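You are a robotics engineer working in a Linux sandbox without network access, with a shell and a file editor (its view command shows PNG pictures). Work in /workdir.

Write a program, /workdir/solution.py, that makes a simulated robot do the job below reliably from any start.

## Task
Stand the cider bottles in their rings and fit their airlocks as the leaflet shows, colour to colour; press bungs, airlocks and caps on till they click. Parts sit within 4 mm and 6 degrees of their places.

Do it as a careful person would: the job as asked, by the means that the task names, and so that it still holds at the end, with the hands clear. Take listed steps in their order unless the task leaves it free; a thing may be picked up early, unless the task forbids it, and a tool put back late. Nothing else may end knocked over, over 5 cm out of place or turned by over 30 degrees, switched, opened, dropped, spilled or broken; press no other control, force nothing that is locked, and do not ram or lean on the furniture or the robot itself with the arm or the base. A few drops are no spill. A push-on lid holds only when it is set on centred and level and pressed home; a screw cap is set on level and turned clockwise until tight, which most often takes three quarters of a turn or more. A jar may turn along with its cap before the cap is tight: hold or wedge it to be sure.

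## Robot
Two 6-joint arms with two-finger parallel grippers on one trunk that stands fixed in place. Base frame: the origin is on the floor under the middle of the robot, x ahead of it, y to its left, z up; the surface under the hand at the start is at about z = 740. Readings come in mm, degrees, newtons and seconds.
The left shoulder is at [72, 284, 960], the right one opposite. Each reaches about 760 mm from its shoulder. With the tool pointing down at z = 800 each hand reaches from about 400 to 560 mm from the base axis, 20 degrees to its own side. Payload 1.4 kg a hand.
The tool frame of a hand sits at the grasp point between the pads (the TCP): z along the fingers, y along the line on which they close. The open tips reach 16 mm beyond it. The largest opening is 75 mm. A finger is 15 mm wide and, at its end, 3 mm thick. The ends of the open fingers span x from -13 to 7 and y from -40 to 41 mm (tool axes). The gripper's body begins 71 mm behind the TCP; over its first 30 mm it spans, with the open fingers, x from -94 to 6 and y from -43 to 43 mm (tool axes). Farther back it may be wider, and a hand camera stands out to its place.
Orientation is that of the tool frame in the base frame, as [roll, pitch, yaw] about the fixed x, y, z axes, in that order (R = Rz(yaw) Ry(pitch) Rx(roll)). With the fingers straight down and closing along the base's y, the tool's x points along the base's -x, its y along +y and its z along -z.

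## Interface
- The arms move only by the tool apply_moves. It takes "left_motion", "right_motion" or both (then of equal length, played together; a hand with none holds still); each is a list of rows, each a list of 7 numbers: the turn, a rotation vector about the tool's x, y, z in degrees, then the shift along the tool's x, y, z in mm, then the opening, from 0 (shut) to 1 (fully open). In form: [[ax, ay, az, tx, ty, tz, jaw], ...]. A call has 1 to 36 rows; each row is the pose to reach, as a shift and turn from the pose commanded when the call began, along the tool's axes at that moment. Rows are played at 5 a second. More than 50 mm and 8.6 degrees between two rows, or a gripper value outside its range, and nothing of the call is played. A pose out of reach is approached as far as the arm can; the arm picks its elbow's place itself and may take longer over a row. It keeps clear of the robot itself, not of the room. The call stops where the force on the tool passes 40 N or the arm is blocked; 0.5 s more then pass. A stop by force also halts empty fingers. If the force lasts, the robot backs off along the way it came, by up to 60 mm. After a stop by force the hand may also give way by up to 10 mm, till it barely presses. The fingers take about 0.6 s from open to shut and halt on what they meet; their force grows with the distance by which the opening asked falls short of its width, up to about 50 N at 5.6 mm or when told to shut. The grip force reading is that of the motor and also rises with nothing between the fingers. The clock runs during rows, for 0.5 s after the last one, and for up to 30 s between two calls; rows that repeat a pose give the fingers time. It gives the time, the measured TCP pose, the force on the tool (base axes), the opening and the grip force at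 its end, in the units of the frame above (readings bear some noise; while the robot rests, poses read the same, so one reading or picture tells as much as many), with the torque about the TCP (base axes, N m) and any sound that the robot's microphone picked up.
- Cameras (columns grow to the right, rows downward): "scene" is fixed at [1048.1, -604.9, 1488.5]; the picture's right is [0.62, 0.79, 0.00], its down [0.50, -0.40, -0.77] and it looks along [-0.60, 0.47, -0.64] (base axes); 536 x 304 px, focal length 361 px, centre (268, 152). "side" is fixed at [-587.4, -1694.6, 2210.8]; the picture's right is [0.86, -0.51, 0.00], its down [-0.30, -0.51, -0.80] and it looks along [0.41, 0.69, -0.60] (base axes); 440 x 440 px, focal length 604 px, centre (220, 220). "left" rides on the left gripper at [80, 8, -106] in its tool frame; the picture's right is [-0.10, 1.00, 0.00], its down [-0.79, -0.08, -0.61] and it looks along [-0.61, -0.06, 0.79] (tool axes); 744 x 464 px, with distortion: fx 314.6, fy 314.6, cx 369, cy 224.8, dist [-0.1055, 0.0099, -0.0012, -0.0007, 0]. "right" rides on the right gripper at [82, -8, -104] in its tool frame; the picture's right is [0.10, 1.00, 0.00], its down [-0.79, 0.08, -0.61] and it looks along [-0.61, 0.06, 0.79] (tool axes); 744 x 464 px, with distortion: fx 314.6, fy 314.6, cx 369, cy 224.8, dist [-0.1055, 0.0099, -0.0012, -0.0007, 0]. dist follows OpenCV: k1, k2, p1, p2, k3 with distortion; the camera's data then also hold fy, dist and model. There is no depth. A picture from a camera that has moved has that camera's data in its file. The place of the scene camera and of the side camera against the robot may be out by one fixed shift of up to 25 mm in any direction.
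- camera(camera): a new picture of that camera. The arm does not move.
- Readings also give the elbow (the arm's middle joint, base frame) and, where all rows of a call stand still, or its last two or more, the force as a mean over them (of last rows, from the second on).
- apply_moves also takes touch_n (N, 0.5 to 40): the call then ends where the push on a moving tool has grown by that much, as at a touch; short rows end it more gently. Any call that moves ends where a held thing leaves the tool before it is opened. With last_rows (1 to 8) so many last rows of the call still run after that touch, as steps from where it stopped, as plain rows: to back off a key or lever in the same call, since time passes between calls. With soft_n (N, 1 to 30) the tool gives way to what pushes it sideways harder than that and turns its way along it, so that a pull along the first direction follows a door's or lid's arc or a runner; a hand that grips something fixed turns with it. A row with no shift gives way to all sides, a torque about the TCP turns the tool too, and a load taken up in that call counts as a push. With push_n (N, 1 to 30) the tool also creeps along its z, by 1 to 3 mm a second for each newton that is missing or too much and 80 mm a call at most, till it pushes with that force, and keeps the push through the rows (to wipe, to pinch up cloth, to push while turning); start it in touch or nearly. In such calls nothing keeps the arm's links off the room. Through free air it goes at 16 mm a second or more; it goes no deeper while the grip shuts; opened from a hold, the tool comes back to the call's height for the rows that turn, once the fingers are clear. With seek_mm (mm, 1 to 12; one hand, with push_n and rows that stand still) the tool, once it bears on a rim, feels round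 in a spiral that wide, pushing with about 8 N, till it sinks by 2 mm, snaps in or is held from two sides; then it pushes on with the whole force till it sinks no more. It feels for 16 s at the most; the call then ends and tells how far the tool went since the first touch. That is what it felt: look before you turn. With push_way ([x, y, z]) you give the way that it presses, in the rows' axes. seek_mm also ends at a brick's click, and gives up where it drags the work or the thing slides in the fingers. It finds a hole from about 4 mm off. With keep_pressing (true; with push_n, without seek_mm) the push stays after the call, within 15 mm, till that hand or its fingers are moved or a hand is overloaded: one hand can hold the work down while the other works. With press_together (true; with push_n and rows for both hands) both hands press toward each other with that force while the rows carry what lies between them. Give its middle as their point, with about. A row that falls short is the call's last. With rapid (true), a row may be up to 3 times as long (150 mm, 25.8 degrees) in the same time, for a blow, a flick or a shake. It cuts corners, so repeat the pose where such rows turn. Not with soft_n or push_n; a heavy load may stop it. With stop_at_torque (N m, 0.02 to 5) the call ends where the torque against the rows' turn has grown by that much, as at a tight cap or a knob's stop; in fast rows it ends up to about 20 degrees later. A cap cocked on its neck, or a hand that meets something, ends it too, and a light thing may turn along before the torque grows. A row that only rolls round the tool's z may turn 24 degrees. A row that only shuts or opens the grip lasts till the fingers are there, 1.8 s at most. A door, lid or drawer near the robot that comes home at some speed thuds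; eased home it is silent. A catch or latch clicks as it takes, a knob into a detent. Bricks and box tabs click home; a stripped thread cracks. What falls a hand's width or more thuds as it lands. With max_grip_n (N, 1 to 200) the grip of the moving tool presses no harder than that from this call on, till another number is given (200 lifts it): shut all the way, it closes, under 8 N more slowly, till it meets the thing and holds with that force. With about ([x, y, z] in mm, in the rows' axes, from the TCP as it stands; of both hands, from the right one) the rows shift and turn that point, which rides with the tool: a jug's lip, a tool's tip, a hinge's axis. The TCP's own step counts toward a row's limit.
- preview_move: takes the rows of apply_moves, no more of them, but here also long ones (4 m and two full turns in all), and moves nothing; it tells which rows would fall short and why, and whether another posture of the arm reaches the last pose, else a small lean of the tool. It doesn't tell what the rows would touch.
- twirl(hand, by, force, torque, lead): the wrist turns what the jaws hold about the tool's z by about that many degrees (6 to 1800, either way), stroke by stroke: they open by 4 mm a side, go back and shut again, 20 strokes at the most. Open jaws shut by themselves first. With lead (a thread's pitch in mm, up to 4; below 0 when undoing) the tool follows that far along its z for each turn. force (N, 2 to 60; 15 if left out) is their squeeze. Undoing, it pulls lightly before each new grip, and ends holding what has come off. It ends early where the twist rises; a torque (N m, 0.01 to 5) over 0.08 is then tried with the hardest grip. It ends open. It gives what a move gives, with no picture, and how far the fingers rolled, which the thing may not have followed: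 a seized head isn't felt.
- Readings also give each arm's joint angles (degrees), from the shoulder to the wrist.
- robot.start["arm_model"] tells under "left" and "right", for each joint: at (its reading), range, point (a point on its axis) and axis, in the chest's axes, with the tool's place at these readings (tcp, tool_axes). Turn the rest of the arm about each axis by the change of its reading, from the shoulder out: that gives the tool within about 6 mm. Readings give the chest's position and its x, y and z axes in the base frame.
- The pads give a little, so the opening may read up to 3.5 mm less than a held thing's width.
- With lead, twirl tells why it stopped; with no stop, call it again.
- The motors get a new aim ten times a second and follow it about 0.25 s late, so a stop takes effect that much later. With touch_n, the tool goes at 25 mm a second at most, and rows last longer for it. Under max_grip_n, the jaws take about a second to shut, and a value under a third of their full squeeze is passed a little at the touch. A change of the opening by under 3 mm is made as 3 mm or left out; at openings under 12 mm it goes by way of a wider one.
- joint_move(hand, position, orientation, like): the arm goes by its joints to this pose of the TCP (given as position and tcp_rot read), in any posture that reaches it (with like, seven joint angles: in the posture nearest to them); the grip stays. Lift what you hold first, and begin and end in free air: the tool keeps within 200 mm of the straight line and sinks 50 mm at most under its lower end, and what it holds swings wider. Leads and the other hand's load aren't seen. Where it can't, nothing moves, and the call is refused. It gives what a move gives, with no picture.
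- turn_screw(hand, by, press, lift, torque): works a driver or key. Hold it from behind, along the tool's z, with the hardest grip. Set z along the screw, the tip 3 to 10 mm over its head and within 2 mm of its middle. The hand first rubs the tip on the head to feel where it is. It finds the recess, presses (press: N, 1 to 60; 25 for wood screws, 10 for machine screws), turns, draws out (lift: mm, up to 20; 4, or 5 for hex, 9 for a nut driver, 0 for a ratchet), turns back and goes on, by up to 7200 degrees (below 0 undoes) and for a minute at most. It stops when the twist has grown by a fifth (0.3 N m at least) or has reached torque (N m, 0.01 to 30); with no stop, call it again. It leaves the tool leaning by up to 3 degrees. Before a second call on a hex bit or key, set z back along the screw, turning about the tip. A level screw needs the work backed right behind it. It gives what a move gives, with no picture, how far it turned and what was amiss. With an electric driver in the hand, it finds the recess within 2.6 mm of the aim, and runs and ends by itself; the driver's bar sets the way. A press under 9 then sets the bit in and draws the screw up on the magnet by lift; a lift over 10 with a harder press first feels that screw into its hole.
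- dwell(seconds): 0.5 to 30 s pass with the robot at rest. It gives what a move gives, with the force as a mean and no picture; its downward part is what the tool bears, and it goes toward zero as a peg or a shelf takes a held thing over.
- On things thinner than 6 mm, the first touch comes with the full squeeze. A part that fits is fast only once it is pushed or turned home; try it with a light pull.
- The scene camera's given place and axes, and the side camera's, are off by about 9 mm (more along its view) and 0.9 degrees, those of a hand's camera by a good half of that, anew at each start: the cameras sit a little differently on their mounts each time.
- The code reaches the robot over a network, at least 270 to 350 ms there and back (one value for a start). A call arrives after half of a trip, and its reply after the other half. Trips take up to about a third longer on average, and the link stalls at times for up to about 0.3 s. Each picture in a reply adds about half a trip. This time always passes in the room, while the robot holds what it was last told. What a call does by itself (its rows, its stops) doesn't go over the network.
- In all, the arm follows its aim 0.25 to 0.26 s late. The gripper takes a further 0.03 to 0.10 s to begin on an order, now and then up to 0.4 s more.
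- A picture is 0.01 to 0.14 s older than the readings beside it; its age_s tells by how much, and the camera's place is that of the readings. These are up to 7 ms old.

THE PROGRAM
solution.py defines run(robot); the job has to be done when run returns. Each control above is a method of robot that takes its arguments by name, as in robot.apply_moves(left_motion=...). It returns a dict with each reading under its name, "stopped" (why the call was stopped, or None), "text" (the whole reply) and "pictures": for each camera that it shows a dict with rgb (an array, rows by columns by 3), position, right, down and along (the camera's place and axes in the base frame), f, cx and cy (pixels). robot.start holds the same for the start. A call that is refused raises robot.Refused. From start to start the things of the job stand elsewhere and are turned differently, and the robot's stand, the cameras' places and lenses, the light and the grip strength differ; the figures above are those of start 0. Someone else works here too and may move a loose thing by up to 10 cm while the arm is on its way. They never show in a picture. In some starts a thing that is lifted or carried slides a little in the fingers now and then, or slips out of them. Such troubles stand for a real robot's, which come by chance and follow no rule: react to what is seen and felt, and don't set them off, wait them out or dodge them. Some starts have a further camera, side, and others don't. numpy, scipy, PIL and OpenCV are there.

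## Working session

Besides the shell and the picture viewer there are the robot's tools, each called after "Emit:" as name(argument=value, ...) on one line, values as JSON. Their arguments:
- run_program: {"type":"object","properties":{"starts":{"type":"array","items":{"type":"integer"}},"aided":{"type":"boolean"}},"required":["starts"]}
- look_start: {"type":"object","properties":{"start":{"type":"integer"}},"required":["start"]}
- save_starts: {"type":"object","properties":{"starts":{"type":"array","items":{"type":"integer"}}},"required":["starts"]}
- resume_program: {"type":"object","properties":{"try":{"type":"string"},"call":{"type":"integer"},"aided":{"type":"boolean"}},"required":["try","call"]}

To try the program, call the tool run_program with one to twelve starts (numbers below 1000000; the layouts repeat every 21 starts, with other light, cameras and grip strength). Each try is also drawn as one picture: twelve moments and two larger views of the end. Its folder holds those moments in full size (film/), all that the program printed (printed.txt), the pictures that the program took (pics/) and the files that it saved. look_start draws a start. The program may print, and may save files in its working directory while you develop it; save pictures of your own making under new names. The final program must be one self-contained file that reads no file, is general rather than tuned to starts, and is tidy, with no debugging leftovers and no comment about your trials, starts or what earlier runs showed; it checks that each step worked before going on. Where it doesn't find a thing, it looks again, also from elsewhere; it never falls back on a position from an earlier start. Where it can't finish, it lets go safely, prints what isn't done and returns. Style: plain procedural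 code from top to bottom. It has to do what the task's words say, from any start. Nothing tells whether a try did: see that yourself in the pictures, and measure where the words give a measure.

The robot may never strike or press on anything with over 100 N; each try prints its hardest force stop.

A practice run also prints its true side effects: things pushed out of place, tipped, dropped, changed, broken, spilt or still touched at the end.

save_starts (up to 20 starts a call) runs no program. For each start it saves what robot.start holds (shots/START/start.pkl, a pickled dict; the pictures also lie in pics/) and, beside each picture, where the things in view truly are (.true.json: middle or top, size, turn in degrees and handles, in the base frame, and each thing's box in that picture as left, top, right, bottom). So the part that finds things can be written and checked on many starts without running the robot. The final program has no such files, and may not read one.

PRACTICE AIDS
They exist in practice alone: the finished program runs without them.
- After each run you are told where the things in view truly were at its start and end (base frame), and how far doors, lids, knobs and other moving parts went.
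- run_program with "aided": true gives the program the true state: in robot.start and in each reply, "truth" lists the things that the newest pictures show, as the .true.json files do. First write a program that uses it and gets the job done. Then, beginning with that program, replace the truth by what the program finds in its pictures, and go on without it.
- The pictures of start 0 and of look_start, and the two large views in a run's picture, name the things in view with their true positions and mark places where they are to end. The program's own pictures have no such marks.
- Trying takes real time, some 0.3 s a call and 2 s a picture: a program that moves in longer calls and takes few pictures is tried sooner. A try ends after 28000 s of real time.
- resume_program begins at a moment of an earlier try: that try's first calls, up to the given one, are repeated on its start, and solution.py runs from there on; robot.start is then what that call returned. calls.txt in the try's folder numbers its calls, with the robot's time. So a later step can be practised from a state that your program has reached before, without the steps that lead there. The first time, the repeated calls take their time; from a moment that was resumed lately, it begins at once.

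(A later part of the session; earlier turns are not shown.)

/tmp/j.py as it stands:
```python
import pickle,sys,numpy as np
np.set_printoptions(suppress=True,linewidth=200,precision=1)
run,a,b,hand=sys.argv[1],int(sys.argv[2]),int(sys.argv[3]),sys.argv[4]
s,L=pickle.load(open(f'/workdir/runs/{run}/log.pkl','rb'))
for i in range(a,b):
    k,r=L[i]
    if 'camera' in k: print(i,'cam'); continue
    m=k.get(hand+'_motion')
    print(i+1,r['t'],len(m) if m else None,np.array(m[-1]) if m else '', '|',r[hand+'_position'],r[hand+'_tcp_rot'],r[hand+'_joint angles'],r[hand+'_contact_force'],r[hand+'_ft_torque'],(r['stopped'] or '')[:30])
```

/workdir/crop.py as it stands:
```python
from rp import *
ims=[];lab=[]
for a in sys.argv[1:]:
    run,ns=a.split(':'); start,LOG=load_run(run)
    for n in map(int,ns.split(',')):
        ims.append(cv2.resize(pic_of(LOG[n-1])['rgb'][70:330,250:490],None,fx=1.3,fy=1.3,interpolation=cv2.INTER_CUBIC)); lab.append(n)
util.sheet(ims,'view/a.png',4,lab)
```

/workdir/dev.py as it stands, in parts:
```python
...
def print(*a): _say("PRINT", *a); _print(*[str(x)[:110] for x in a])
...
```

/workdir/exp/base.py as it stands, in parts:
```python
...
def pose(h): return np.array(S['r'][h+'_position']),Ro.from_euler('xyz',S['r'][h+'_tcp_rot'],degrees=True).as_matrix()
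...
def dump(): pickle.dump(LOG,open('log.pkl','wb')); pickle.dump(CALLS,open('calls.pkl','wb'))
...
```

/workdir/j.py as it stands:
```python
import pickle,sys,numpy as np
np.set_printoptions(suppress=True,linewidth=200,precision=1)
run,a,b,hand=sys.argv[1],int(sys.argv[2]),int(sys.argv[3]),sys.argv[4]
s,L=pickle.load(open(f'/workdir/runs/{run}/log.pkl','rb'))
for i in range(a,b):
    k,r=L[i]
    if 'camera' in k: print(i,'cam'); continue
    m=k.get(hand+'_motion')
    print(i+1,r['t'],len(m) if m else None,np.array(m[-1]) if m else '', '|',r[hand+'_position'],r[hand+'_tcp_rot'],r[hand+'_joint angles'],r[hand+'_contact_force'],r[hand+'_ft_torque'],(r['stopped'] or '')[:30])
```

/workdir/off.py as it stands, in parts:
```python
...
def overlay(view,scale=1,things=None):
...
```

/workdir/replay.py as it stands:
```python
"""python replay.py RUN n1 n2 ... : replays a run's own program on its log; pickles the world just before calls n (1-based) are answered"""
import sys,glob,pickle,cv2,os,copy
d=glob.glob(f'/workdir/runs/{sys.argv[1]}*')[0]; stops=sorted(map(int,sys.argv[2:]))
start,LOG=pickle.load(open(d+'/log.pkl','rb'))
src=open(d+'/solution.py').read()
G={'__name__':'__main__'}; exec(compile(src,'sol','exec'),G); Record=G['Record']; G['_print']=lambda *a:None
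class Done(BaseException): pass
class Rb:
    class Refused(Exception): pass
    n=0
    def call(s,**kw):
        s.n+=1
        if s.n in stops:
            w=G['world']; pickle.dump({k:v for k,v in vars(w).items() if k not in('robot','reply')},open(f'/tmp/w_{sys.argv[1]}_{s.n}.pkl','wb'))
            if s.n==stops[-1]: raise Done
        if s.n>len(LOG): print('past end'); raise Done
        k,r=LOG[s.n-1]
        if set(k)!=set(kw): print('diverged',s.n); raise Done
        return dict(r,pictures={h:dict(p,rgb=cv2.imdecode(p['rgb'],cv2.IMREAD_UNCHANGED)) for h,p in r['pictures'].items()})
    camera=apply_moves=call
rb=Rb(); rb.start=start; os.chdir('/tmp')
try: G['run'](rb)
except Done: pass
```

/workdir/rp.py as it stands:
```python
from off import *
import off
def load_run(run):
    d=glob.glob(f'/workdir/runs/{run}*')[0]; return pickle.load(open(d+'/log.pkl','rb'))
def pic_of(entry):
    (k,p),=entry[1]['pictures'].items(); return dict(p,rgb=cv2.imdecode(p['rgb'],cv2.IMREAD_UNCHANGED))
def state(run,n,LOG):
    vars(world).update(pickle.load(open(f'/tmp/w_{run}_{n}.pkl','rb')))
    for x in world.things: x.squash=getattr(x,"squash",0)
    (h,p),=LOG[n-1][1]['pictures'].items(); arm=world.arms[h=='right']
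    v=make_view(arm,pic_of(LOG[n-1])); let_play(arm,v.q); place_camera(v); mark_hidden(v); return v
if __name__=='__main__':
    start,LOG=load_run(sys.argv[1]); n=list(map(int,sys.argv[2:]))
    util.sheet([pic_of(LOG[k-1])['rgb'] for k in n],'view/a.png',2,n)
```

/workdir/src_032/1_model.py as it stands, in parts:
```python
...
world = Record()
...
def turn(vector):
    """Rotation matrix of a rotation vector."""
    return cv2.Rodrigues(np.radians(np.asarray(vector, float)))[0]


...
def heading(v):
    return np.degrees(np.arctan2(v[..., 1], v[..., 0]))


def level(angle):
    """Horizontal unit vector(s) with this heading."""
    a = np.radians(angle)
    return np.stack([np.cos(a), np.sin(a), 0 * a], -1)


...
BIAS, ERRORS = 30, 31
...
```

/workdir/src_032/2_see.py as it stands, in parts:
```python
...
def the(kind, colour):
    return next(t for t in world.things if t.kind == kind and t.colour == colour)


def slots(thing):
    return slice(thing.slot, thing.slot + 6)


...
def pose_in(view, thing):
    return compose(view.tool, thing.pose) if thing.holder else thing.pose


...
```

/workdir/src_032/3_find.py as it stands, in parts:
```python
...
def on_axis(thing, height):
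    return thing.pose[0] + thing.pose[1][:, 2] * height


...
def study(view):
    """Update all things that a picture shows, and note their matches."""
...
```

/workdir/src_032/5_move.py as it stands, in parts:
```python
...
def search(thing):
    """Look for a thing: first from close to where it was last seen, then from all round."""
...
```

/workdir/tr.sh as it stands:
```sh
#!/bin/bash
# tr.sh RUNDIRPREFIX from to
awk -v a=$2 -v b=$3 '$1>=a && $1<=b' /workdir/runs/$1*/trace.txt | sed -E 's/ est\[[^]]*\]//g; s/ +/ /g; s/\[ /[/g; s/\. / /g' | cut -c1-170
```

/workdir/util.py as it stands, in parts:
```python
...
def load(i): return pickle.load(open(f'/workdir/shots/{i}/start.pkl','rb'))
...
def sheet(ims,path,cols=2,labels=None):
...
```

Emit:
run_program(starts=[252,253,258,259,262,263,267,268], aided=true)

```text
start 252: the program ran to its end; ended at 1166 s after 627 calls; force stops 0; side effects: none; picture: runs/032_start252/film.png
truly, at the start (base frame, mm): red trial bottle middle [316.0, 210.0, 812.0], turned -42.0 degrees; airlock float middle [316.0, -224.0, 762.0], turned 169.0 degrees; green trial bottle middle [641.0, -34.0, 812.0], turned 47.0 degrees; airlock float middle [488.0, -501.0, 762.0], turned 174.0 degrees; blue trial bottle middle [628.0, 107.0, 812.0], turned 46.0 degrees; airlock float middle [739.0, -301.0, 762.0], turned -62.0 degrees; red bung middle [262.0, -297.0, 753.0], turned -41.0 degrees; red airlock middle [524.0, -539.0, 757.0], turned 75.0 degrees; red airlock cap middle [336.0, -394.0, 747.0], turned -163.0 degrees; green bung middle [321.0, -492.0, 753.0], turned -78.0 degrees; green airlock middle [522.0, -249.0, 757.0], turned -110.0 degrees; green airlock cap middle [495.0, -595.0, 747.0],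 turned 54.0 degrees; blue bung middle [532.0, -426.0, 753.0], turned -126.0 degrees; blue airlock middle [599.0, -146.0, 757.0], turned -10.0 degrees; blue airlock cap middle [463.0, -331.0, 747.0], turned 29.0 degrees
truly, at the end (base frame, mm): red trial bottle middle [499.0, 49.0, 832.0], turned -67.0 degrees; green trial bottle middle [499.0, -51.0, 832.0], turned 52.0 degrees; airlock float middle [497.0, 49.0, 959.0], turned -122.0 degrees; blue trial bottle middle [501.0, -149.0, 832.0], turned 29.0 degrees; airlock float middle [503.0, -149.0, 959.0], turned -44.0 degrees; red bung middle [499.0, 49.0, 906.0], turned -1.0 degrees; red airlock middle [499.0, 49.0, 944.0], turned 15.0 degrees; red airlock cap middle [499.0, 49.0, 983.0], turned -85.0 degrees; green bung middle [499.0, -51.0, 906.0], turned -10.0 degrees; green airlock middle [499.0, -51.0, 944.0], turned 92.0 degrees; green airlock cap middle [499.0, -51.0, 983.0], turned 119.0 degrees; blue bung middle [501.0, -149.0, 906.0], turned -93.0 degrees; blue airlock middle [501.0, -149.0, 944.0], turned -154.0 degrees; blue airlock cap middle [501.0, -149.0, 983.0], turned 53.0 degrees
white float: it is not where it was
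white float: it is not where it was
All three bottles are fitted.
calls 627 pics 145 t 1166 cpu 71

start 253: the program ran to its end; ended at 1221 s after 637 calls; force stops 0; side effects: none; picture: runs/032_start253/film.png
truly, at the start (base frame, mm): red trial bottle middle [383.0, 270.0, 812.0], turned 114.0 degrees; airlock float middle [385.0, 109.0, 762.0], turned 156.0 degrees; green trial bottle middle [633.0, 67.0, 812.0], turned -15.0 degrees; airlock float middle [437.0, -283.0, 762.0], turned 41.0 degrees; blue trial bottle middle [666.0, 365.0, 812.0], turned 40.0 degrees; airlock float middle [503.0, -267.0, 762.0], turned 58.0 degrees; red bung middle [576.0, -28.0, 753.0], turned -114.0 degrees; red airlock middle [452.0, -200.0, 757.0], turned -46.0 degrees; red airlock cap middle [372.0, -11.0, 747.0], turned -5.0 degrees; green bung middle [728.0, -132.0, 753.0], turned -27.0 degrees; green airlock middle [400.0, -365.0, 757.0], turned 130.0 degrees; green airlock cap middle [285.0, -328.0, 747.0], turned 9.0 degrees; blue bung middle [694.0, -278.0, 753.0], turned -174.0 degrees; blue airlock middle [339.0, -335.0, 757.0], turned -46.0 degrees; blue airlock cap middle [672.0, -54.0, 747.0], turned 130.0 degrees
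truly, at the end (base frame, mm): red trial bottle middle [500.0, 199.0, 832.0], turned 106.0 degrees; airlock float middle [500.0, 1.0, 959.0], turned 120.0 degrees; green trial bottle middle [500.0, 99.0, 832.0], turned -18.0 degrees; airlock float middle [501.0, 101.0, 959.0], turned 78.0 degrees; blue trial bottle middle [498.0, -1.0, 832.0], turned -1.0 degrees; airlock float middle [501.0, 198.0, 959.0], turned 105.0 degrees; red bung middle [500.0, 199.0, 906.0], turned -116.0 degrees; red airlock middle [500.0, 199.0, 944.0], turned 134.0 degrees; red airlock cap middle [500.0, 199.0, 983.0], turned 27.0 degrees; green bung middle [500.0, 99.0, 906.0], turned -9.0 degrees; green airlock middle [500.0, 99.0, 944.0], turned 159.0 degrees; green airlock cap middle [500.0, 99.0, 983.0], turned 56.0 degrees; blue bung middle [498.0, -1.0, 906.0], turned -93.0 degrees; blue airlock middle [498.0, -1.0, 944.0], turned 175.0 degrees; blue airlock cap middle [498.0, -1.0, 983.0], turned 143.0 degrees
white float: it lies badly in the fingers
All three bottles are fitted.
calls 637 pics 143 t 1221 cpu 78

start 258: the program ran to its end; ended at 1200 s after 632 calls; force stops 0; side effects: none; picture: runs/032_start258/film.png
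truly, at the start (base frame, mm): red trial bottle middle [300.0, 390.0, 812.0], turned -46.0 degrees; airlock float middle [599.0, 64.0, 762.0], turned -158.0 degrees; green trial bottle middle [401.0, 257.0, 812.0], turned 152.0 degrees; airlock float middle [691.0, -13.0, 762.0], turned 84.0 degrees; blue trial bottle middle [698.0, 323.0, 812.0], turned 107.0 degrees; airlock float middle [610.0, -109.0, 762.0], turned 139.0 degrees; red bung middle [452.0, -256.0, 753.0], turned -89.0 degrees; red airlock middle [652.0, -178.0, 757.0], turned -95.0 degrees; red airlock cap middle [518.0, -227.0, 747.0], turned -147.0 degrees; green bung middle [556.0, -467.0, 753.0], turned -137.0 degrees; green airlock middle [502.0, -369.0, 757.0], turned 85.0 degrees; green airlock cap middle [460.0, -497.0, 747.0], turned 53.0 degrees; blue bung middle [442.0, -347.0, 753.0], turned -4.0 degrees; blue airlock middle [689.0, -285.0, 757.0], turned -83.0 degrees; blue airlock cap middle [299.0, -242.0, 747.0], turned 108.0 degrees; airlock rack middle [598.0, -297.0, 755.0], turned -90.0 degrees
truly, at the end (base frame, mm): red trial bottle middle [501.0, 99.0, 832.0], turned -123.0 degrees; airlock float middle [499.0, -2.0, 959.0], turned -140.0 degrees; green trial bottle middle [499.0, 0.0, 832.0], turned 124.0 degrees; airlock float middle [502.0, 99.0, 959.0], turned 122.0 degrees; blue trial bottle middle [500.0, -101.0, 832.0], turned 62.0 degrees; airlock float middle [501.0, -100.0, 959.0], turned 103.0 degrees; red bung middle [501.0, 99.0, 906.0], turned -49.0 degrees; red airlock middle [501.0, 99.0, 944.0], turned 120.0 degrees; red airlock cap middle [501.0, 99.0, 983.0], turned -113.0 degrees; green bung middle [499.0, 0.0, 906.0], turned -75.0 degrees;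 green airlock middle [499.0, 0.0, 944.0], turned -148.0 degrees; green airlock cap middle [499.0, 0.0, 983.0], turned 100.0 degrees; blue bung middle [500.0, -101.0, 906.0], turned 27.0 degrees; blue airlock middle [500.0, -101.0, 944.0], turned -115.0 degrees; blue airlock cap middle [500.0, -101.0, 983.0], turned 88.0 degrees
white float: the fingers did not get round it
red bung: it lies badly in the fingers
green cap: it has moved
All three bottles are fitted.
calls 632 pics 141 t 1200 cpu 74

start 259: the program ran to its end; ended at 1312 s after 659 calls; force stops 2, the hardest at 40 N; side effects: none; picture: runs/032_start259/film.png
truly, at the start (base frame, mm): red trial bottle middle [254.0, 376.0, 812.0], turned 31.0 degrees; airlock float middle [604.0, -92.0, 762.0], turned -86.0 degrees; green trial bottle middle [430.0, 594.0, 812.0], turned -20.0 degrees; airlock float middle [556.0, 168.0, 762.0], turned 19.0 degrees; blue trial bottle middle [586.0, 613.0, 812.0], turned -75.0 degrees; airlock float middle [474.0, 174.0, 762.0], turned 59.0 degrees; red bung middle [401.0, -42.0, 753.0], turned 84.0 degrees; red airlock middle [432.0, 13.0, 757.0], turned -82.0 degrees; red airlock cap middle [628.0, -162.0, 747.0], turned 27.0 degrees; green bung middle [543.0, -220.0, 753.0], turned 33.0 degrees; green airlock middle [612.0, -4.0, 757.0], turned -33.0 degrees; green airlock cap middle [341.0, 30.0, 747.0], turned -33.0 degrees; blue bung middle [688.0, -75.0, 753.0], turned 176.0 degrees; blue airlock middle [642.0, 153.0, 757.0], turned 104.0 degrees; blue airlock cap middle [580.0, 283.0, 747.0], turned 23.0 degrees; airlock rack middle [547.0, 46.0, 755.0], turned -86.0 degrees
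truly, at the end (base frame, mm): red trial bottle middle [449.0, 449.0, 832.0], turned 0.0 degrees; airlock float middle [449.0, 449.0, 959.0], turned -51.0 degrees; green trial bottle middle [450.0, 349.0, 832.0], turned -52.0 degrees; airlock float middle [448.0, 349.0, 959.0], turned 33.0 degrees; blue trial bottle middle [449.0, 249.0, 832.0], turned -113.0 degrees; airlock float middle [450.0, 249.0, 959.0], turned -33.0 degrees; red bung middle [449.0, 449.0, 906.0], turned 161.0 degrees; red airlock middle [449.0, 449.0, 944.0], turned 97.0 degrees; red airlock cap middle [449.0, 449.0, 983.0], turned 121.0 degrees; green bung middle [450.0, 349.0, 906.0], turned 88.0 degrees; green airlock middle [450.0, 349.0, 944.0], turned 174.0 degrees; green airlock cap middle [450.0, 349.0, 983.0], turned 18.0 degrees; blue bung middle [449.0, 249.0, 906.0], turned -138.0 degrees; blue airlock middle [449.0, 249.0, 944.0], turned -152.0 degrees; blue airlock cap middle [449.0, 249.0, 983.0], turned 78.0 degrees
green airlock: stopped in row 6 (right hand): the force on the tool passed its limit at 40 N (the readings are
green airlock: stopped in row 5 (right hand): the force on the tool passed its limit at 40 N (the readings are
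All three bottles are fitted.
calls 659 pics 144 t 1311 cpu 96

start 262: the program ran to its end; ended at 1104 s after 590 calls; force stops 0; side effects: none; picture: runs/032_start262/film.png
truly, at the start (base frame, mm): red trial bottle middle [333.0, 676.0, 812.0], turned -108.0 degrees; airlock float middle [332.0, 320.0, 762.0], turned 8.0 degrees; green trial bottle middle [521.0, 682.0, 812.0], turned 90.0 degrees; airlock float middle [273.0, 175.0, 762.0], turned -177.0 degrees; blue trial bottle middle [623.0, 442.0, 812.0], turned 102.0 degrees; airlock float middle [583.0, 215.0, 762.0], turned -74.0 degrees; red bung middle [652.0, -16.0, 753.0], turned 48.0 degrees; red airlock middle [629.0, 103.0, 757.0], turned -27.0 degrees; red airlock cap middle [356.0, 122.0, 747.0], turned 38.0 degrees; green bung middle [629.0, 162.0, 753.0], turned -30.0 degrees; green airlock middle [557.0, 361.0, 757.0], turned -39.0 degrees; green airlock cap middle [249.0, -48.0, 747.0], turned 126.0 degrees; blue bung middle [366.0, -181.0, 753.0], turned -82.0 degrees; blue airlock middle [526.0, 173.0, 757.0], turned -76.0 degrees; blue airlock cap middle [474.0, -177.0, 747.0], turned 94.0 degrees; airlock rack middle [560.0, 50.0, 755.0], turned -90.0 degrees
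truly, at the end (base frame, mm): red trial bottle middle [451.0, 450.0, 832.0], turned -141.0 degrees; airlock float middle [449.0, 349.0, 959.0], turned 12.0 degrees; green trial bottle middle [450.0, 350.0, 832.0], turned 57.0 degrees; airlock float middle [448.0, 252.0, 959.0], turned -134.0 degrees; blue trial bottle middle [450.0, 251.0, 832.0], turned 81.0 degrees; airlock float middle [450.0, 450.0, 959.0], turned -74.0 degrees; red bung middle [451.0, 450.0, 906.0], turned 89.0 degrees; red airlock middle [451.0, 450.0, 944.0], turned -126.0 degrees; red airlock cap middle [451.0, 450.0, 983.0], turned 90.0 degrees; green bung middle [450.0, 350.0, 906.0], turned 39.0 degrees; green airlock middle [450.0, 350.0, 944.0], turned 65.0 degrees; green airlock cap middle [450.0, 350.0, 983.0], turned -155.0 degrees; blue bung middle [450.0, 251.0, 906.0], turned -30.0 degrees; blue airlock middle [450.0, 251.0, 944.0], turned -91.0 degrees; blue airlock cap middle [450.0, 251.0, 983.0], turned 136.0 degrees
All three bottles are fitted.
calls 590 pics 132 t 1104 cpu 84

start 263: the program ran to its end; ended at 1058 s after 596 calls; force stops 0; side effects: none; picture: runs/032_start263/film.png
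truly, at the start (base frame, mm): red trial bottle middle [500.0, 321.0, 812.0], turned 119.0 degrees; airlock float middle [456.0, -482.0, 762.0], turned 139.0 degrees; green trial bottle middle [604.0, 411.0, 812.0], turned -73.0 degrees; airlock float middle [342.0, -225.0, 762.0], turned 5.0 degrees; blue trial bottle middle [681.0, 137.0, 812.0], turned -54.0 degrees; airlock float middle [320.0, -400.0, 762.0], turned -173.0 degrees; red bung middle [754.0, -285.0, 753.0], turned 109.0 degrees; red airlock middle [483.0, -361.0, 757.0], turned -176.0 degrees; red airlock cap middle [451.0, -229.0, 747.0], turned -177.0 degrees; green bung middle [566.0, -329.0, 753.0], turned 58.0 degrees; green airlock middle [619.0, -227.0, 757.0], turned -5.0 degrees; green airlock cap middle [509.0, -557.0, 747.0], turned -62.0 degrees; blue bung middle [539.0, -268.0, 753.0], turned -8.0 degrees; blue airlock middle [367.0, -424.0, 757.0], turned -100.0 degrees; blue airlock cap middle [676.0, -194.0, 747.0], turned 58.0 degrees; airlock rack middle [660.0, -350.0, 755.0], turned -90.0 degrees
truly, at the end (base frame, mm): red trial bottle middle [550.0, 49.0, 832.0], turned 90.0 degrees; airlock float middle [548.0, 47.0, 959.0], turned -172.0 degrees; green trial bottle middle [550.0, -51.0, 832.0], turned -120.0 degrees; airlock float middle [549.0, -48.0, 959.0], turned 32.0 degrees; blue trial bottle middle [549.0, -151.0, 832.0], turned -108.0 degrees; airlock float middle [550.0, -151.0, 959.0], turned -114.0 degrees; red bung middle [550.0, 49.0, 906.0], turned 163.0 degrees; red airlock middle [550.0, 49.0, 944.0], turned -151.0 degrees; red airlock cap middle [550.0, 49.0, 983.0], turned -149.0 degrees; green bung middle [550.0, -51.0, 906.0], turned 89.0 degrees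; green airlock middle [550.0, -51.0, 944.0], turned -169.0 degrees; green airlock cap middle [550.0, -51.0, 983.0], turned -4.0 degrees; blue bung middle [549.0, -151.0, 906.0], turned 5.0 degrees; blue airlock middle [549.0, -151.0, 944.0], turned -162.0 degrees; blue airlock cap middle [549.0, -151.0, 983.0], turned 55.0 degrees
All three bottles are fitted.
calls 596 pics 131 t 1058 cpu 60

start 267: the program ran to its end; ended at 1105 s after 599 calls; force stops 0; side effects: none; picture: runs/032_start267/film.png
truly, at the start (base frame, mm): red trial bottle middle [386.0, 257.0, 812.0], turned -85.0 degrees; airlock float middle [710.0, -216.0, 762.0], turned -72.0 degrees; green trial bottle middle [644.0, -39.0, 812.0], turned -142.0 degrees; airlock float middle [437.0, -245.0, 762.0], turned -77.0 degrees; blue trial bottle middle [624.0, 81.0, 812.0], turned -90.0 degrees; airlock float middle [697.0, -117.0, 762.0], turned -122.0 degrees; red bung middle [720.0, -417.0, 753.0], turned -53.0 degrees; red airlock middle [590.0, -154.0, 757.0], turned -4.0 degrees; red airlock cap middle [329.0, -166.0, 747.0], turned -23.0 degrees; green bung middle [652.0, -175.0, 753.0], turned -172.0 degrees; green airlock middle [536.0, -448.0, 757.0], turned 6.0 degrees; green airlock cap middle [492.0, -462.0, 747.0], turned -111.0 degrees; blue bung middle [418.0, -416.0, 753.0], turned -42.0 degrees; blue airlock middle [415.0, -548.0, 757.0], turned 32.0 degrees; blue airlock cap middle [379.0, -92.0, 747.0], turned -53.0 degrees
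truly, at the end (base frame, mm): red trial bottle middle [501.0, 49.0, 832.0], turned -107.0 degrees; airlock float middle [500.0, -48.0, 959.0], turned -59.0 degrees; green trial bottle middle [499.0, -51.0, 832.0], turned -136.0 degrees; airlock float middle [500.0, -150.0, 959.0], turned -70.0 degrees; blue trial bottle middle [500.0, -149.0, 832.0], turned -105.0 degrees; airlock float middle [501.0, 49.0, 959.0], turned -127.0 degrees; red bung middle [501.0, 49.0, 906.0], turned -1.0 degrees; red airlock middle [501.0, 49.0, 944.0], turned -135.0 degrees; red airlock cap middle [501.0, 49.0, 983.0], turned 7.0 degrees; green bung middle [499.0, -51.0, 906.0], turned -167.0 degrees; green airlock middle [499.0, -51.0, 944.0], turned -112.0 degrees; green airlock cap middle [499.0, -51.0, 983.0], turned -60.0 degrees; blue bung middle [500.0, -149.0, 906.0], turned -4.0 degrees; blue airlock middle [500.0, -149.0, 944.0], turned -148.0 degrees; blue airlock cap middle [500.0, -149.0, 983.0], turned -67.0 degrees
white float: it lies badly in the fingers
All three bottles are fitted.
calls 599 pics 138 t 1105 cpu 73

start 268: the program ran to its end; ended at 1477 s after 806 calls; force stops 0; side effects: none; picture: runs/032_start268/film.png
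truly, at the start (base frame, mm): red trial bottle middle [442.0, 427.0, 812.0], turned 153.0 degrees; airlock float middle [692.0, -71.0, 762.0], turned 22.0 degrees; green trial bottle middle [447.0, 700.0, 812.0], turned -86.0 degrees; airlock float middle [597.0, -316.0, 762.0], turned -48.0 degrees; blue trial bottle middle [588.0, 497.0, 812.0], turned 20.0 degrees; airlock float middle [394.0, -209.0, 762.0], turned 3.0 degrees; red bung middle [550.0, -241.0, 753.0], turned 40.0 degrees; red airlock middle [374.0, 156.0, 757.0], turned -14.0 degrees; red airlock cap middle [355.0, 200.0, 747.0], turned -41.0 degrees; green bung middle [495.0, -140.0, 753.0], turned 67.0 degrees; green airlock middle [645.0, 349.0, 757.0], turned -103.0 degrees; green airlock cap middle [649.0, 93.0, 747.0], turned -45.0 degrees; blue bung middle [321.0, -114.0, 753.0], turned 159.0 degrees; blue airlock middle [660.0, 163.0, 757.0], turned -173.0 degrees; blue airlock cap middle [617.0, 250.0, 747.0], turned 74.0 degrees; airlock rack middle [610.0, -100.0, 755.0], turned -90.0 degrees
truly, at the end (base frame, mm): red trial bottle middle [499.0, 299.0, 832.0], turned 135.0 degrees; airlock float middle [500.0, 299.0, 959.0], turned 80.0 degrees; green trial bottle middle [502.0, 199.0, 832.0], turned -145.0 degrees; airlock float middle [503.0, 200.0, 959.0], turned 28.0 degrees; blue trial bottle middle [501.0, 100.0, 832.0], turned -25.0 degrees; airlock float middle [500.0, 100.0, 959.0], turned -25.0 degrees; red bung middle [499.0, 299.0, 906.0], turned 113.0 degrees; red airlock middle [499.0, 299.0, 944.0], turned -165.0 degrees; red airlock cap middle [499.0, 299.0, 983.0], turned -21.0 degrees; green bung middle [502.0, 199.0, 906.0], turned 81.0 degrees; green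 airlock middle [502.0, 199.0, 944.0], turned -83.0 degrees; green airlock cap middle [502.0, 199.0, 983.0], turned -48.0 degrees; blue bung middle [501.0, 100.0, 906.0], turned 158.0 degrees; blue airlock middle [501.0, 100.0, 944.0], turned 140.0 degrees; blue airlock cap middle [501.0, 100.0, 983.0], turned 54.0 degrees
white float: it is not in its cup
white float: no place to look from
white float: it has moved
All three bottles are fitted.
calls 806 pics 184 t 1476 cpu 109
```

```bash
cd /workdir; cat > ctx.sh <<'E'
#!/bin/bash
# ctx.sh RUN pattern before after [nth]
n=$(grep "PRINT.*$2" runs/$1*/trace.txt | sed -n "${5:-1}p" | awk '{print $1}'); ./tr.sh $1 $((n-$3)) $((n+$4)) | cut -c1-135
E
chmod +x ctx.sh; ./ctx.sh 032_start259 "stopped" 10 32; echo; ./ctx.sh 032_start268 "not in its cup" 26 40
```

```text
252 487.7 HEARD/STOP snap None
253 490.2 push_until_click True
254 491.7 pick air-g [68 42 0 0 72 34 0.]
257 502.9 look air-g[0.93 n87 s1.6] t91 err[-0.8 -0.1 -0.4] t90
259 505.9 locate rac-y None true[[547.0, 46.0, 755.0]]
259 505.9 locate flo-w None true[[604.0, -92.0, 762.0], [556.0, 168.0, 762.0], [474.0, 174.0, 762.0]]
259 505.9 look air-g[0.95 n111 s4.0] t91 err[0.8 1.1 -0.4] t90
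260 510.0 HEARD/STOP None stopped in row 6 (right hand): the force on the tool passed its limit at 40 N (the readings are from after th
260 510.0 PRINT green airlock: stopped in row 6 (right hand): the force on the tool passed its limit at 40 N (the readings are from aft
260 510.0 recover 
261 511.7 pick air-g [53 38 0 -15 72 34 0.]
263 514.8 look air-g[0.91 n79 s1.2] t92 err[-0.5 -2 0.2] t91
265 517.9 locate rac-y 0.98 t0 err[0.5 -0.6 -0.2] t0
265 517.9 look air-g[0.96 n116 s2.7] t91 err[0.7 -1.1 -0.3] t91
270 526.3 settle miss[-0.3 -0.4 0.3] trim[-0.1 1.2 -1.4 1.1 -0.5 -0.1]
271 529.3 set_jaws w32.0 f19.6
272 531.1 HEARD/STOP None stopped in row 5 (right hand): the force on the tool passed its limit at 40 N (the readings are from after th
272 531.1 PRINT green airlock: stopped in row 5 (right hand): the force on the tool passed its limit at 40 N (the readings are from aft
272 531.1 recover 
273 532.8 put_down right 
274 532.8 locate rac-y 1.0 t0 err[1.3 -2.4 0.1] t0
274 532.8 locate flo-w None true[[604.0, -92.0, 762.0], [556.0, 168.0, 762.0], [474.0, 174.0, 762.0]]
274 532.8 find_slid 0.82 t91 err[1.7 -3 1.6] t91
274 532.8 look air-g[0.82 n91 s1.5] t91 err[1.7 -3 1.6] t91
277 543.3 locate cap-g 1.0 t0 err[-3.8 -1.2 -0.1] t0
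277 543.3 locate air-r 0.89 t91 err[-3.3 -0.2 -0.5] t90
277 543.3 look air-g[0.95 n105 s0.9] t89 err[-5.9 0.1 0.1] t89
279 547.4 settle miss[0.1 0.5 -1 ] trim[-0 -0.2 0.6 -0.3 -0.5 -0.2]
281 550.6 set_jaws w52.3 f0.1
282 552.5 pick air-b [297 40 0 15 42 34 0.]
287 571.3 look air-b[0.97 n93 s2.4] t90 err[0.3 1.4 -0.8] t90
289 574.4 locate rac-y None true[[538.0, 47.0, 755.0]]
289 574.4 look air-b[0.96 n91 s2.1] t90 err[0.3 1.5 -0.8] t90
290 576.9 settle miss[-0.1 -0 0.7] trim[0 0 0 0 0 0.]
291 579.8 set_jaws w32.0 f18.0
292 582.1 put_down left 

590 1073.3 look bot-g[0.86 n94 s0.9] t0 err[0.8 -0.5 1.7] t0
590 1073.3 shows_float True [[240.0, 246.0, 240.0], [87.0, 143.0, 79.0]]
590 1073.3 pick flo-w [-57 36 0 0 33 22 0.]
593 1083.3 look flo-w[0.84 n62 s1.7] t0 err[-4 -1.4 0.7] t0
595 1085.8 look flo-w[0.82 n71 s1.0] t0 err[-3.9 -1.6 0.7] t0
596 1088.0 settle miss[-0 0.8 0 ] trim[0 0 0 0 0 0.]
597 1090.8 set_jaws w21.0 f14.2
598 1093.0 insert left bot-b 
599 1093.0 look flo-w[0.89 n80 s0.8] t1 err[-3.1 -2.8 0.9] t0
602 1100.8 look flo-w[0.94 n85 s0.7] t0 err[1 -1.2 0.4] t1 | bot-b[0.88 n88 s1.6] t1 err[0.9 -0.9 2.3] t0
604 1102.9 look flo-w[0.92 n83 s0.3] t0 err[0.9 -2 0.4] t1 | bot-b[0.93 n85 s1.9] t1 err[0.8 -1.1 2.3] t0
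605 1105.1 settle miss[-0.4 0.7 -1 ] trim[0 0 0 0 0 0.]
606 1106.3 dip True [0.8 -1 -2.1]
607 1108.5 sink True
608 1110.1 HEARD/STOP thud None
608 1110.1 set_jaws w40.9 f0.0
612 1116.0 look bot-b[0.93 n116 s1.3] t1 err[0.6 -1.4 2.3] t0
612 1116.0 shows_float False [[72.0, 96.0, 129.0], [65.0, 85.0, 120.0]]
614 1120.2 look bot-b[0.88 n110 s3.0] t1 err[0.9 -1.8 2.3] t0
614 1120.2 shows_float False [[96.0, 131.0, 176.0], [77.0, 106.0, 150.0]]
614 1120.2 PRINT white float: it is not in its cup
614 1120.2 recover 
614 1120.2 search flo-w 
620 1132.5 locate flo-w None true[[497.0, 298.0, 959.0], [503.0, 199.0, 959.0], [763.0, -189.0, 751.0]]
623 1140.3 locate flo-w 0.92 t88 err[3.5 -10.9 -0.3] t89
623 1140.3 inspect flo-w 
623 1140.3 PRINT white float: no place to look from
623 1140.3 recover 
623 1140.3 tow flo-w right 
627 1155.7 locate flo-w 0.73 t91 err[-2.4 -5.6 0.8] t89
627 1155.7 look flo-w[0.73 n66 s1.2] t91 err[-2.4 -5.6 0.8] t89
627 1155.7 PRINT white float: it has moved
627 1155.7 recover 
628 1158.2 inspect flo-w 
631 1166.3 look flo-w[1.00 n54 s3.3] t90 err[-3.3 -4.7 0.4] t89
631 1166.3 tow flo-w right 
634 1175.2 look flo-w[0.88 n66 s1.1] t90 err[-3.2 -4.2 0.3] t89
635 1178.1 settle miss[-0.6 -0.3 -0.4] trim[0 0 0 0 0 0.]
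638 1186.3 set_jaws w45.4 f0.1
639 1186.3 locate flo-w 0.87 t90 err[4.3 -7.8 -0.2] t89
639 1186.3 look flo-w[0.87 n61 s3.2] t90 err[4.3 -7.8 -0.2] t89
639 1186.3 inspect flo-w 
642 1195.4 locate flo-w 1.0 t91 err[-2.8 -4 -0.2] t89
642 1195.4 look flo-w[1.00 n53 s0.8] t91 err[-2.8 -4 -0.2] t89
642 1195.4 tow flo-w right 
645 1204.7 look flo-w[0.90 n73 s1.8] t91 err[-2.5 -3.2 -0.5] t89
646 1207.9 settle miss[-1 0.5 -1.4] trim[0 0 0 0 0 0.]
649 1216.1 set_jaws w44.6 f0.1
650 1216.1 look flo-w[0.99 n89 s2.5] t91 err[-3.3 -6.5 -0.3] t89
650 1216.1 pick flo-w [38 50 0 -15 33 22 0.]
653 1225.0 look flo-w[0.97 n72 s2.9] t90 err[-2 -4.5 -0.1] t89
```

```bash
cd /workdir; python j.py 032_start268 603 609 left | cut -c1-200; python crop.py 032_start268:599,602,604,612,614; cat dips.py; python dips.py 032 | tail -12
```

```text
603 cam
605 1105.1 4 [ 0.3 -0.   0.1  4.9 -1.5  9.2  0. ] | [498.6, 110.5, 1024.5] [-176.7, 34.2, 129.0] [18.8, 30.6, 0.0, 58.4, 62.8, 69.7, -28.1] [1.4, -0.6, 0.9] [0.02, 0.05, 0.0] 
606 1106.3 2 [ 0.   0.  -0.   5.   0.4  7.5  0. ] | [499.5, 108.9, 1019.1] [-177.1, 34.9, 129.0] [18.9, 29.5, 0.0, 61.5, 59.8, 69.7, -27.7] [1.9, -0.4, 4.8] [0.03, 0.09, 0.0] 
607 1108.5 7 [-0.   0.   0.   7.9  0.6 12.8  0. ] | [505.1, 104.4, 1007.6] [-177.7, 36.9, 128.4] [18.9, 28.6, 0.0, 66.4, 53.9, 69.1, -27.5] [-0.8, 0.3, 3.4] [0.05, 0.06, 0.03] 
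608 1110.1 3 [0.  0.  0.  0.  0.  0.  0.5] | [499.1, 108.3, 1000.6] [-176.4, 34.7, 129.1] [18.9, 29.1, 0.0, 66.4, 55.8, 69.3, -27.8] [1.7, -0.1, -0.5] [-0.04, -0.02, -0.04] 
609 1111.9 5 [ -0.5  -2.6   0.8 -16.9   0.  -30.    0.5] | [498.2, 112.3, 1035.7] [-177.7, 36.5, 128.7] [18.3, 28.1, 0.0, 60.5, 60.7, 69.0, -28.0] [-3.8, 0.5, -2.5] [-0.01, -0.07, 0.01] 
import glob,re,sys
for kind in ('bot','bun','air','flo','cap'):
    print('==',kind)
    for d in sorted(glob.glob(f'runs/{sys.argv[1]}_*')):
        out=[];cur=None
        for l in (open(d+'/trace.txt') if __import__('os').path.exists(d+'/trace.txt') else []):
            m=re.search(r'pick (\w+)-(\w)\s+\[\s*(\S+)\s+(\S+)',l)
            if m: cur=m.group(1); tilt=m.group(4).rstrip('.')
            if ' insert ' in l and cur==kind: out.append(f' | t{tilt}:')
            m=re.search(r'(?:dip|hook_on) (\w+) \[(.*)\]',l)
            if m and cur==kind: out.append(m.group(1)[0].lower() if 'hook' in l else m.group(1)[0])
            if 'sink False' in l and cur==kind: out.append('!')
        if out and (kind!='bot' or 'F' in ''.join(out)): print(d[-3:],''.join(out)[:230].replace('-0','0'))
263  | t50:T | t50:T | t32:T
267  | t54:T | t42: | t48:T | t24:T
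268  | t28:T | t28:T | t36:T | t-12:T
== cap
252  | t32:t | t28:t | t40:t
253  | t48:t | t24:t | t44:t
258  | t46:t | t32:t | t24:t
259  | t20:t | t20:fft | t20:t
262  | t36:t | t24:t | t20:t
263  | t36:t | t36:ft | t42:t
267  | t28:t | t24:t | t32:t
268  | t28:t | t28:t | t28:t
```

View /workdir/view/a.png

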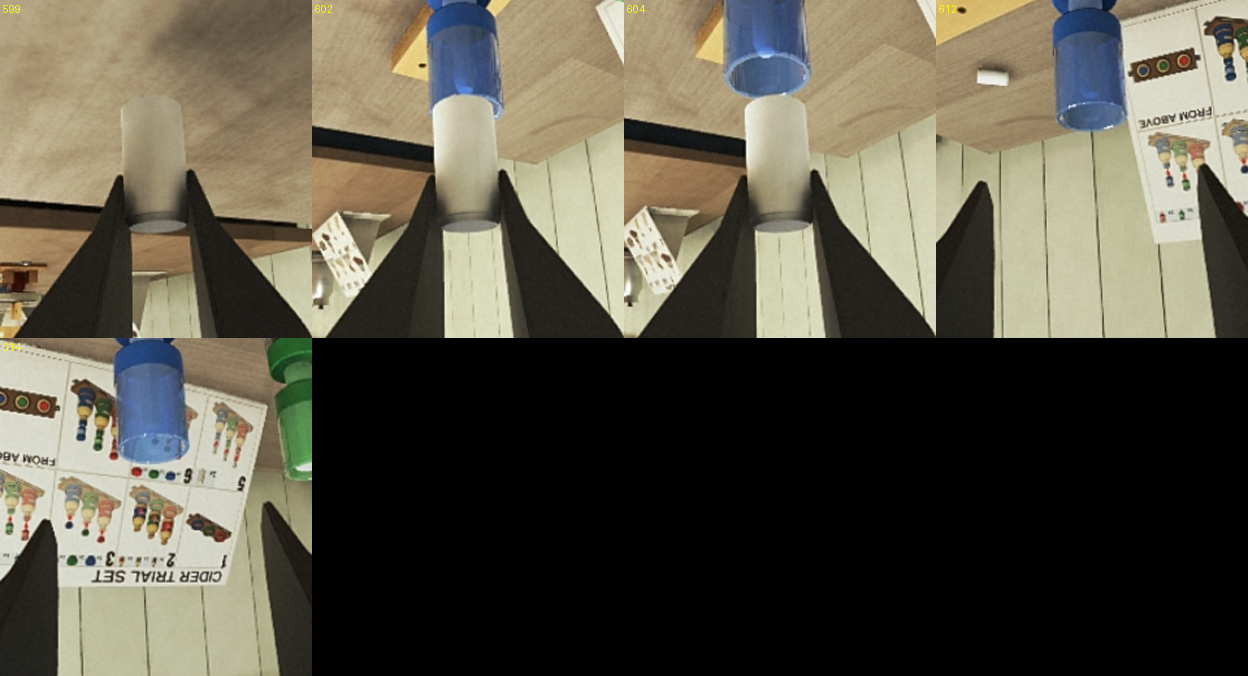

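```bash
cd /workdir; python replay.py 032_start268 602 604 605; python - <<'E'
from rp import *
run='032_start268'; LOG=load_run(run)[1]; ims=[]
for n in (602,604):
    v=state(run,n,LOG); b=the('bottle','blue'); f=v.arm.load
    print('before',b.pose[0].round(1),on_axis(b,225).round(1),np.sqrt(np.diag(world.cov)[slots(b)]).round(2))
    study(v); print(n,b.pose[0].round(1),on_axis(b,225).round(1),pose_in(v,f)[0].round(1),pose_in(v,f)[1][:,2].round(3),v.arm.errors[BIAS].round(2))
    print([(t['name'],t['centre'],t['tilt']) for t in LOG[n-1][1]['truth'] if t['name'] in('blue airlock','blue trial bottle') or 'float' in t['name']])
    ims.append(overlay(v,4)[200:1150,1150:1850].copy())
util.sheet(ims,'view/a.png',2)
E
```

```text
before [502.9  97.5 761.8] [500.6 100.9 986.8] [0.84 0.81 0.13 0.04 0.05 0.  ]
602 [502.6  98.  761.8] [500.3 101.4 986.8] [ 483.1  125.9 1001.4] [-0. -0.  1.] -0.04
[('airlock float', [497.0, 298.0, 959.0], 0), ('airlock float', [503.0, 199.0, 959.0], 0), ('blue trial bottle', [501.0, 100.0, 832.0], 0), ('airlock float', [482.0, 127.0, 1023.0], 1), ('blue airlock', [501.0, 100.0, 944.0], 0)]
before [502.6  98.  761.8] [500.3 101.4 986.8] [0.62 0.65 0.13 0.04 0.05 0.  ]
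604 [502.5  97.8 761.8] [500.2 101.2 986.8] [ 501.   104.  1002.4] [-0.01  0.    1.  ] -0.04
[('airlock float', [497.0, 298.0, 959.0], 0), ('airlock float', [503.0, 199.0, 959.0], 0), ('blue trial bottle', [501.0, 100.0, 832.0], 0), ('airlock float', [500.0, 106.0, 1024.0], 1), ('blue airlock', [501.0, 100.0, 944.0], 0)]
```

View /workdir/view/a.png

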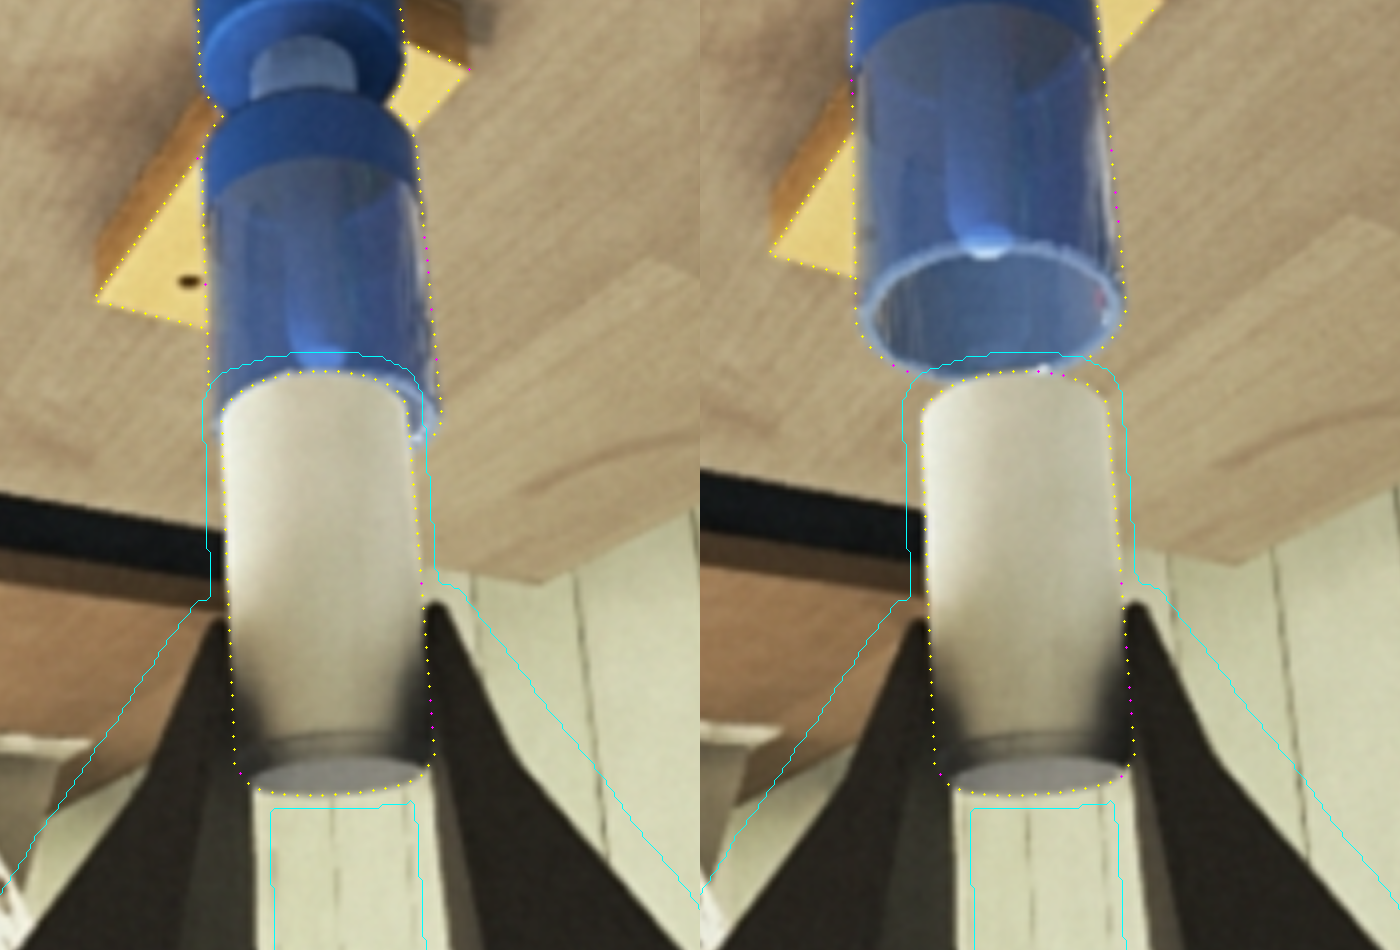

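```bash
cd /workdir; cat > aim.py <<'E'
"""true offset of the held part's middle from its seat's axis just before the dip, along ahead/left"""
import pickle,numpy as np,glob,os,sys,re
from multiprocessing import Pool
G={}; exec(open('src/1_model.py').read(),G); globals().update(G)
NAME={'bun':'bung','air':'airlock','flo':'float','cap':'airlock cap'}; COL={'r':'red','g':'green','b':'blue'}
def one(d):
    if not os.path.exists(d+'/trace.txt'): return []
    s,L=pickle.load(open(d+'/log.pkl','rb')); out=[]; kind=None
    for l in open(d+'/trace.txt'):
        w=l.split()
        if w[2]=='pick': kind,col=w[3].split('-'); tilt=float(re.search(r'\[\s*(\S+)\s+(\S+)',l).group(2))
        if w[2]=='insert': hand,seat=w[3],COL[w[4][-1]]; first=True
        if w[2]=='dip' and kind in NAME and first:
            first=False; n=int(w[0]); c=max(i for i in range(n) if 'camera' in L[i][0]); T=L[c][1].get('truth') or []
            b=[t for t in T if t['name']==seat+' trial bottle']
            p=[t for t in T if t['name']==('airlock float' if kind=='flo' else COL[col]+' '+NAME[kind])]
            if not b or not p: continue
            p=max(p,key=lambda t:t['centre'][2]); b=b[0]
            r0,r1=L[c-1][1],L[n-2][1]
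            if 'camera' in L[c-1][0] or 'camera' in L[n-2][0]: continue
            off=np.array(p['centre'])-b['centre']+np.array(r1[hand+'_position'])-r0[hand+'_position']
            a,bb,cc=r1[hand+'_tcp_rot']; R=turn(Z*cc)@turn(Y*bb)@turn(X*a); h=heading(R[:,1])
            dep=float(l.split('[')[1].split(']')[0].split()[2])
            out.append((os.path.basename(d),n,kind,tilt,off@level(h-90),off@level(h),w[3],dep,p['tilt'],seat))
    return out
if __name__=='__main__':
    ds=sorted(d for p in sys.argv[1:] for d in glob.glob(f'runs/{p}*') if os.path.isdir(d))
    with Pool(2) as P: res=[x for o in P.map(one,ds) for x in o]
    pickle.dump(res,open('/tmp/aim.pkl','wb'))
    for k in ('bun','air','flo'):
        for lo,hi in ((-40,0),(0,26),(26,40),(40,60)):
            a=np.array([r[4:6]+r[7:8] for r in res if r[2]==k and lo<r[3]<=hi])
            if len(a): print(k,lo,hi,len(a),'ahead %.1f±%.1f [%.1f %.1f] left %.1f±%.1f  depth'%(a[:,0].mean(),a[:,0].std(),a[:,0].min(),a[:,0].max(),a[:,1].mean(),a[:,1].std()),np.percentile(a[:,2],[0,50,90,100]).round(1))
E
python aim.py 025 028 030 031 032; python - <<'E'
import pickle
for r in sorted([r for r in pickle.load(open('/tmp/aim.pkl','rb')) if r[2]=='flo'],key=lambda r:r[4])[:8]: print(r[0],r[1],r[3],round(r[4],1),round(r[5],1),r[6:])
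E
```

```text
bun -40 0 2 ahead 0.3±0.2 [0.1 0.6] left -0.0±0.5  depth [-5.4 -5.3 -5.2 -5.2]
bun 0 26 57 ahead -1.1±1.0 [-2.7 1.3] left 0.3±0.6  depth [-6.3 -4.2 -2.9 -1.8]
bun 26 40 35 ahead -1.2±2.1 [-9.9 2.7] left 0.1±0.8  depth [-6.7 -3.7 -1.2 -0.6]
bun 40 60 18 ahead -0.5±1.2 [-3.8 1.3] left -0.1±0.8  depth [-5.9 -3.6 -2.6 -2.1]
air -40 0 108 ahead 0.6±1.8 [-8.9 3.4] left -0.0±0.7  depth [-6.6 -3.6 -0.8  1.4]
flo -40 0 2 ahead -1.4±1.3 [-2.7 -0.2] left -0.0±0.3  depth [-5.  -4.8 -4.6 -4.6]
flo 0 26 28 ahead -1.9±1.0 [-3.9 -0.0] left 0.0±0.6  depth [-6.4 -5.5 -4.8 -4.6]
flo 26 40 39 ahead 0.5±16.9 [-4.5 104.6] left 4.0±22.3  depth [-6.7 -5.5 -4.6 -2.1]
flo 40 60 31 ahead -2.1±2.0 [-7.6 2.2] left 0.1±0.7  depth [-6.8 -5.  -4.2 -3.6]
031_start256 560 42.0 -7.6 0.1 ('True', -4.9, 1, 'red')
032_start267 456 48.0 -6.2 0.1 ('True', -4.5, 5, 'green')
032_start259 508 44.0 -5.4 0.7 ('True', -6.2, 3, 'blue')
032_start258 472 44.0 -4.6 1.5 ('True', -6.8, 2, 'green')
032_start268 585 28.0 -4.5 0.0 ('True', -5.5, 1, 'green')
032_start263 469 32.0 -4.4 -0.3 ('True', -5.4, 1, 'blue')
032_start268 606 36.0 -4.1 1.4 ('True', -2.1, 1, 'blue')
025_start137 515 32.0 -4.0 -0.6 ('True', -5.2, 1, 'blue')
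```

```bash
cd /workdir; python - <<'E'
import pickle,numpy as np
R=pickle.load(open('/tmp/aim.pkl','rb'))
for k in ('air','bun'):
    a=np.array([(r[4],r[5],r[6]=='True',r[7]) for r in R if r[2]==k])
    for lo,hi in ((-10,-3),(-3,-2),(-2,-1),(-1,0),(0,1),(1,2),(2,5)):
        s=a[(a[:,0]>lo)&(a[:,0]<=hi)]; print(k,lo,hi,len(s),int(s[:,2].sum()),np.median(s[:,3]).round(1) if len(s) else '')
E
python dips.py 032 | sed -n 1,20p
```

```text
air -10 -3 3 0 1.3
air -3 -2 4 2 -2.5
air -2 -1 9 9 -3.4
air -1 0 14 13 -4.0
air 0 1 27 22 -4.4
air 1 2 34 30 -4.0
air 2 5 17 7 -1.7
bun -10 -3 3 1 -2.0
bun -3 -2 24 21 -3.2
bun -2 -1 25 23 -4.0
bun -1 0 36 35 -4.2
bun 0 1 15 15 -4.6
bun 1 2 7 7 -3.3
bun 2 5 2 2 -4.8
== bot
== bun
252  | t16:T | t24:T!T!T | t36:T
253  | t16:T | t44:T | t42:T
258  | t24:T | t36: | t24:T | t16:T
259  | t16:T | t56:T | t16:T
262  | t44:T | t32:T | t24:T
263  | t50:T | t32:FFT | t24:T
267  | t40:T | t28:T | t16:T
268  | t16:T | t36:T!T!T | t24:T!T!T
== air
252  | t-24:T | t-24:T | t-24:T
253  | t-24:T | t-24:T | t-24:T
258  | t-24:T | t-24:T | t-24:T
259  | t-20:T | t-24:T | t-12:T
262  | t-24:T | t-24:T | t-20:T
263  | t-24:T | t-16:T | t-16:T
267  | t-20:T | t-24:T | t-24:T
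268  | t-16:T | t-12:T | t-24:T!T
== flo
```

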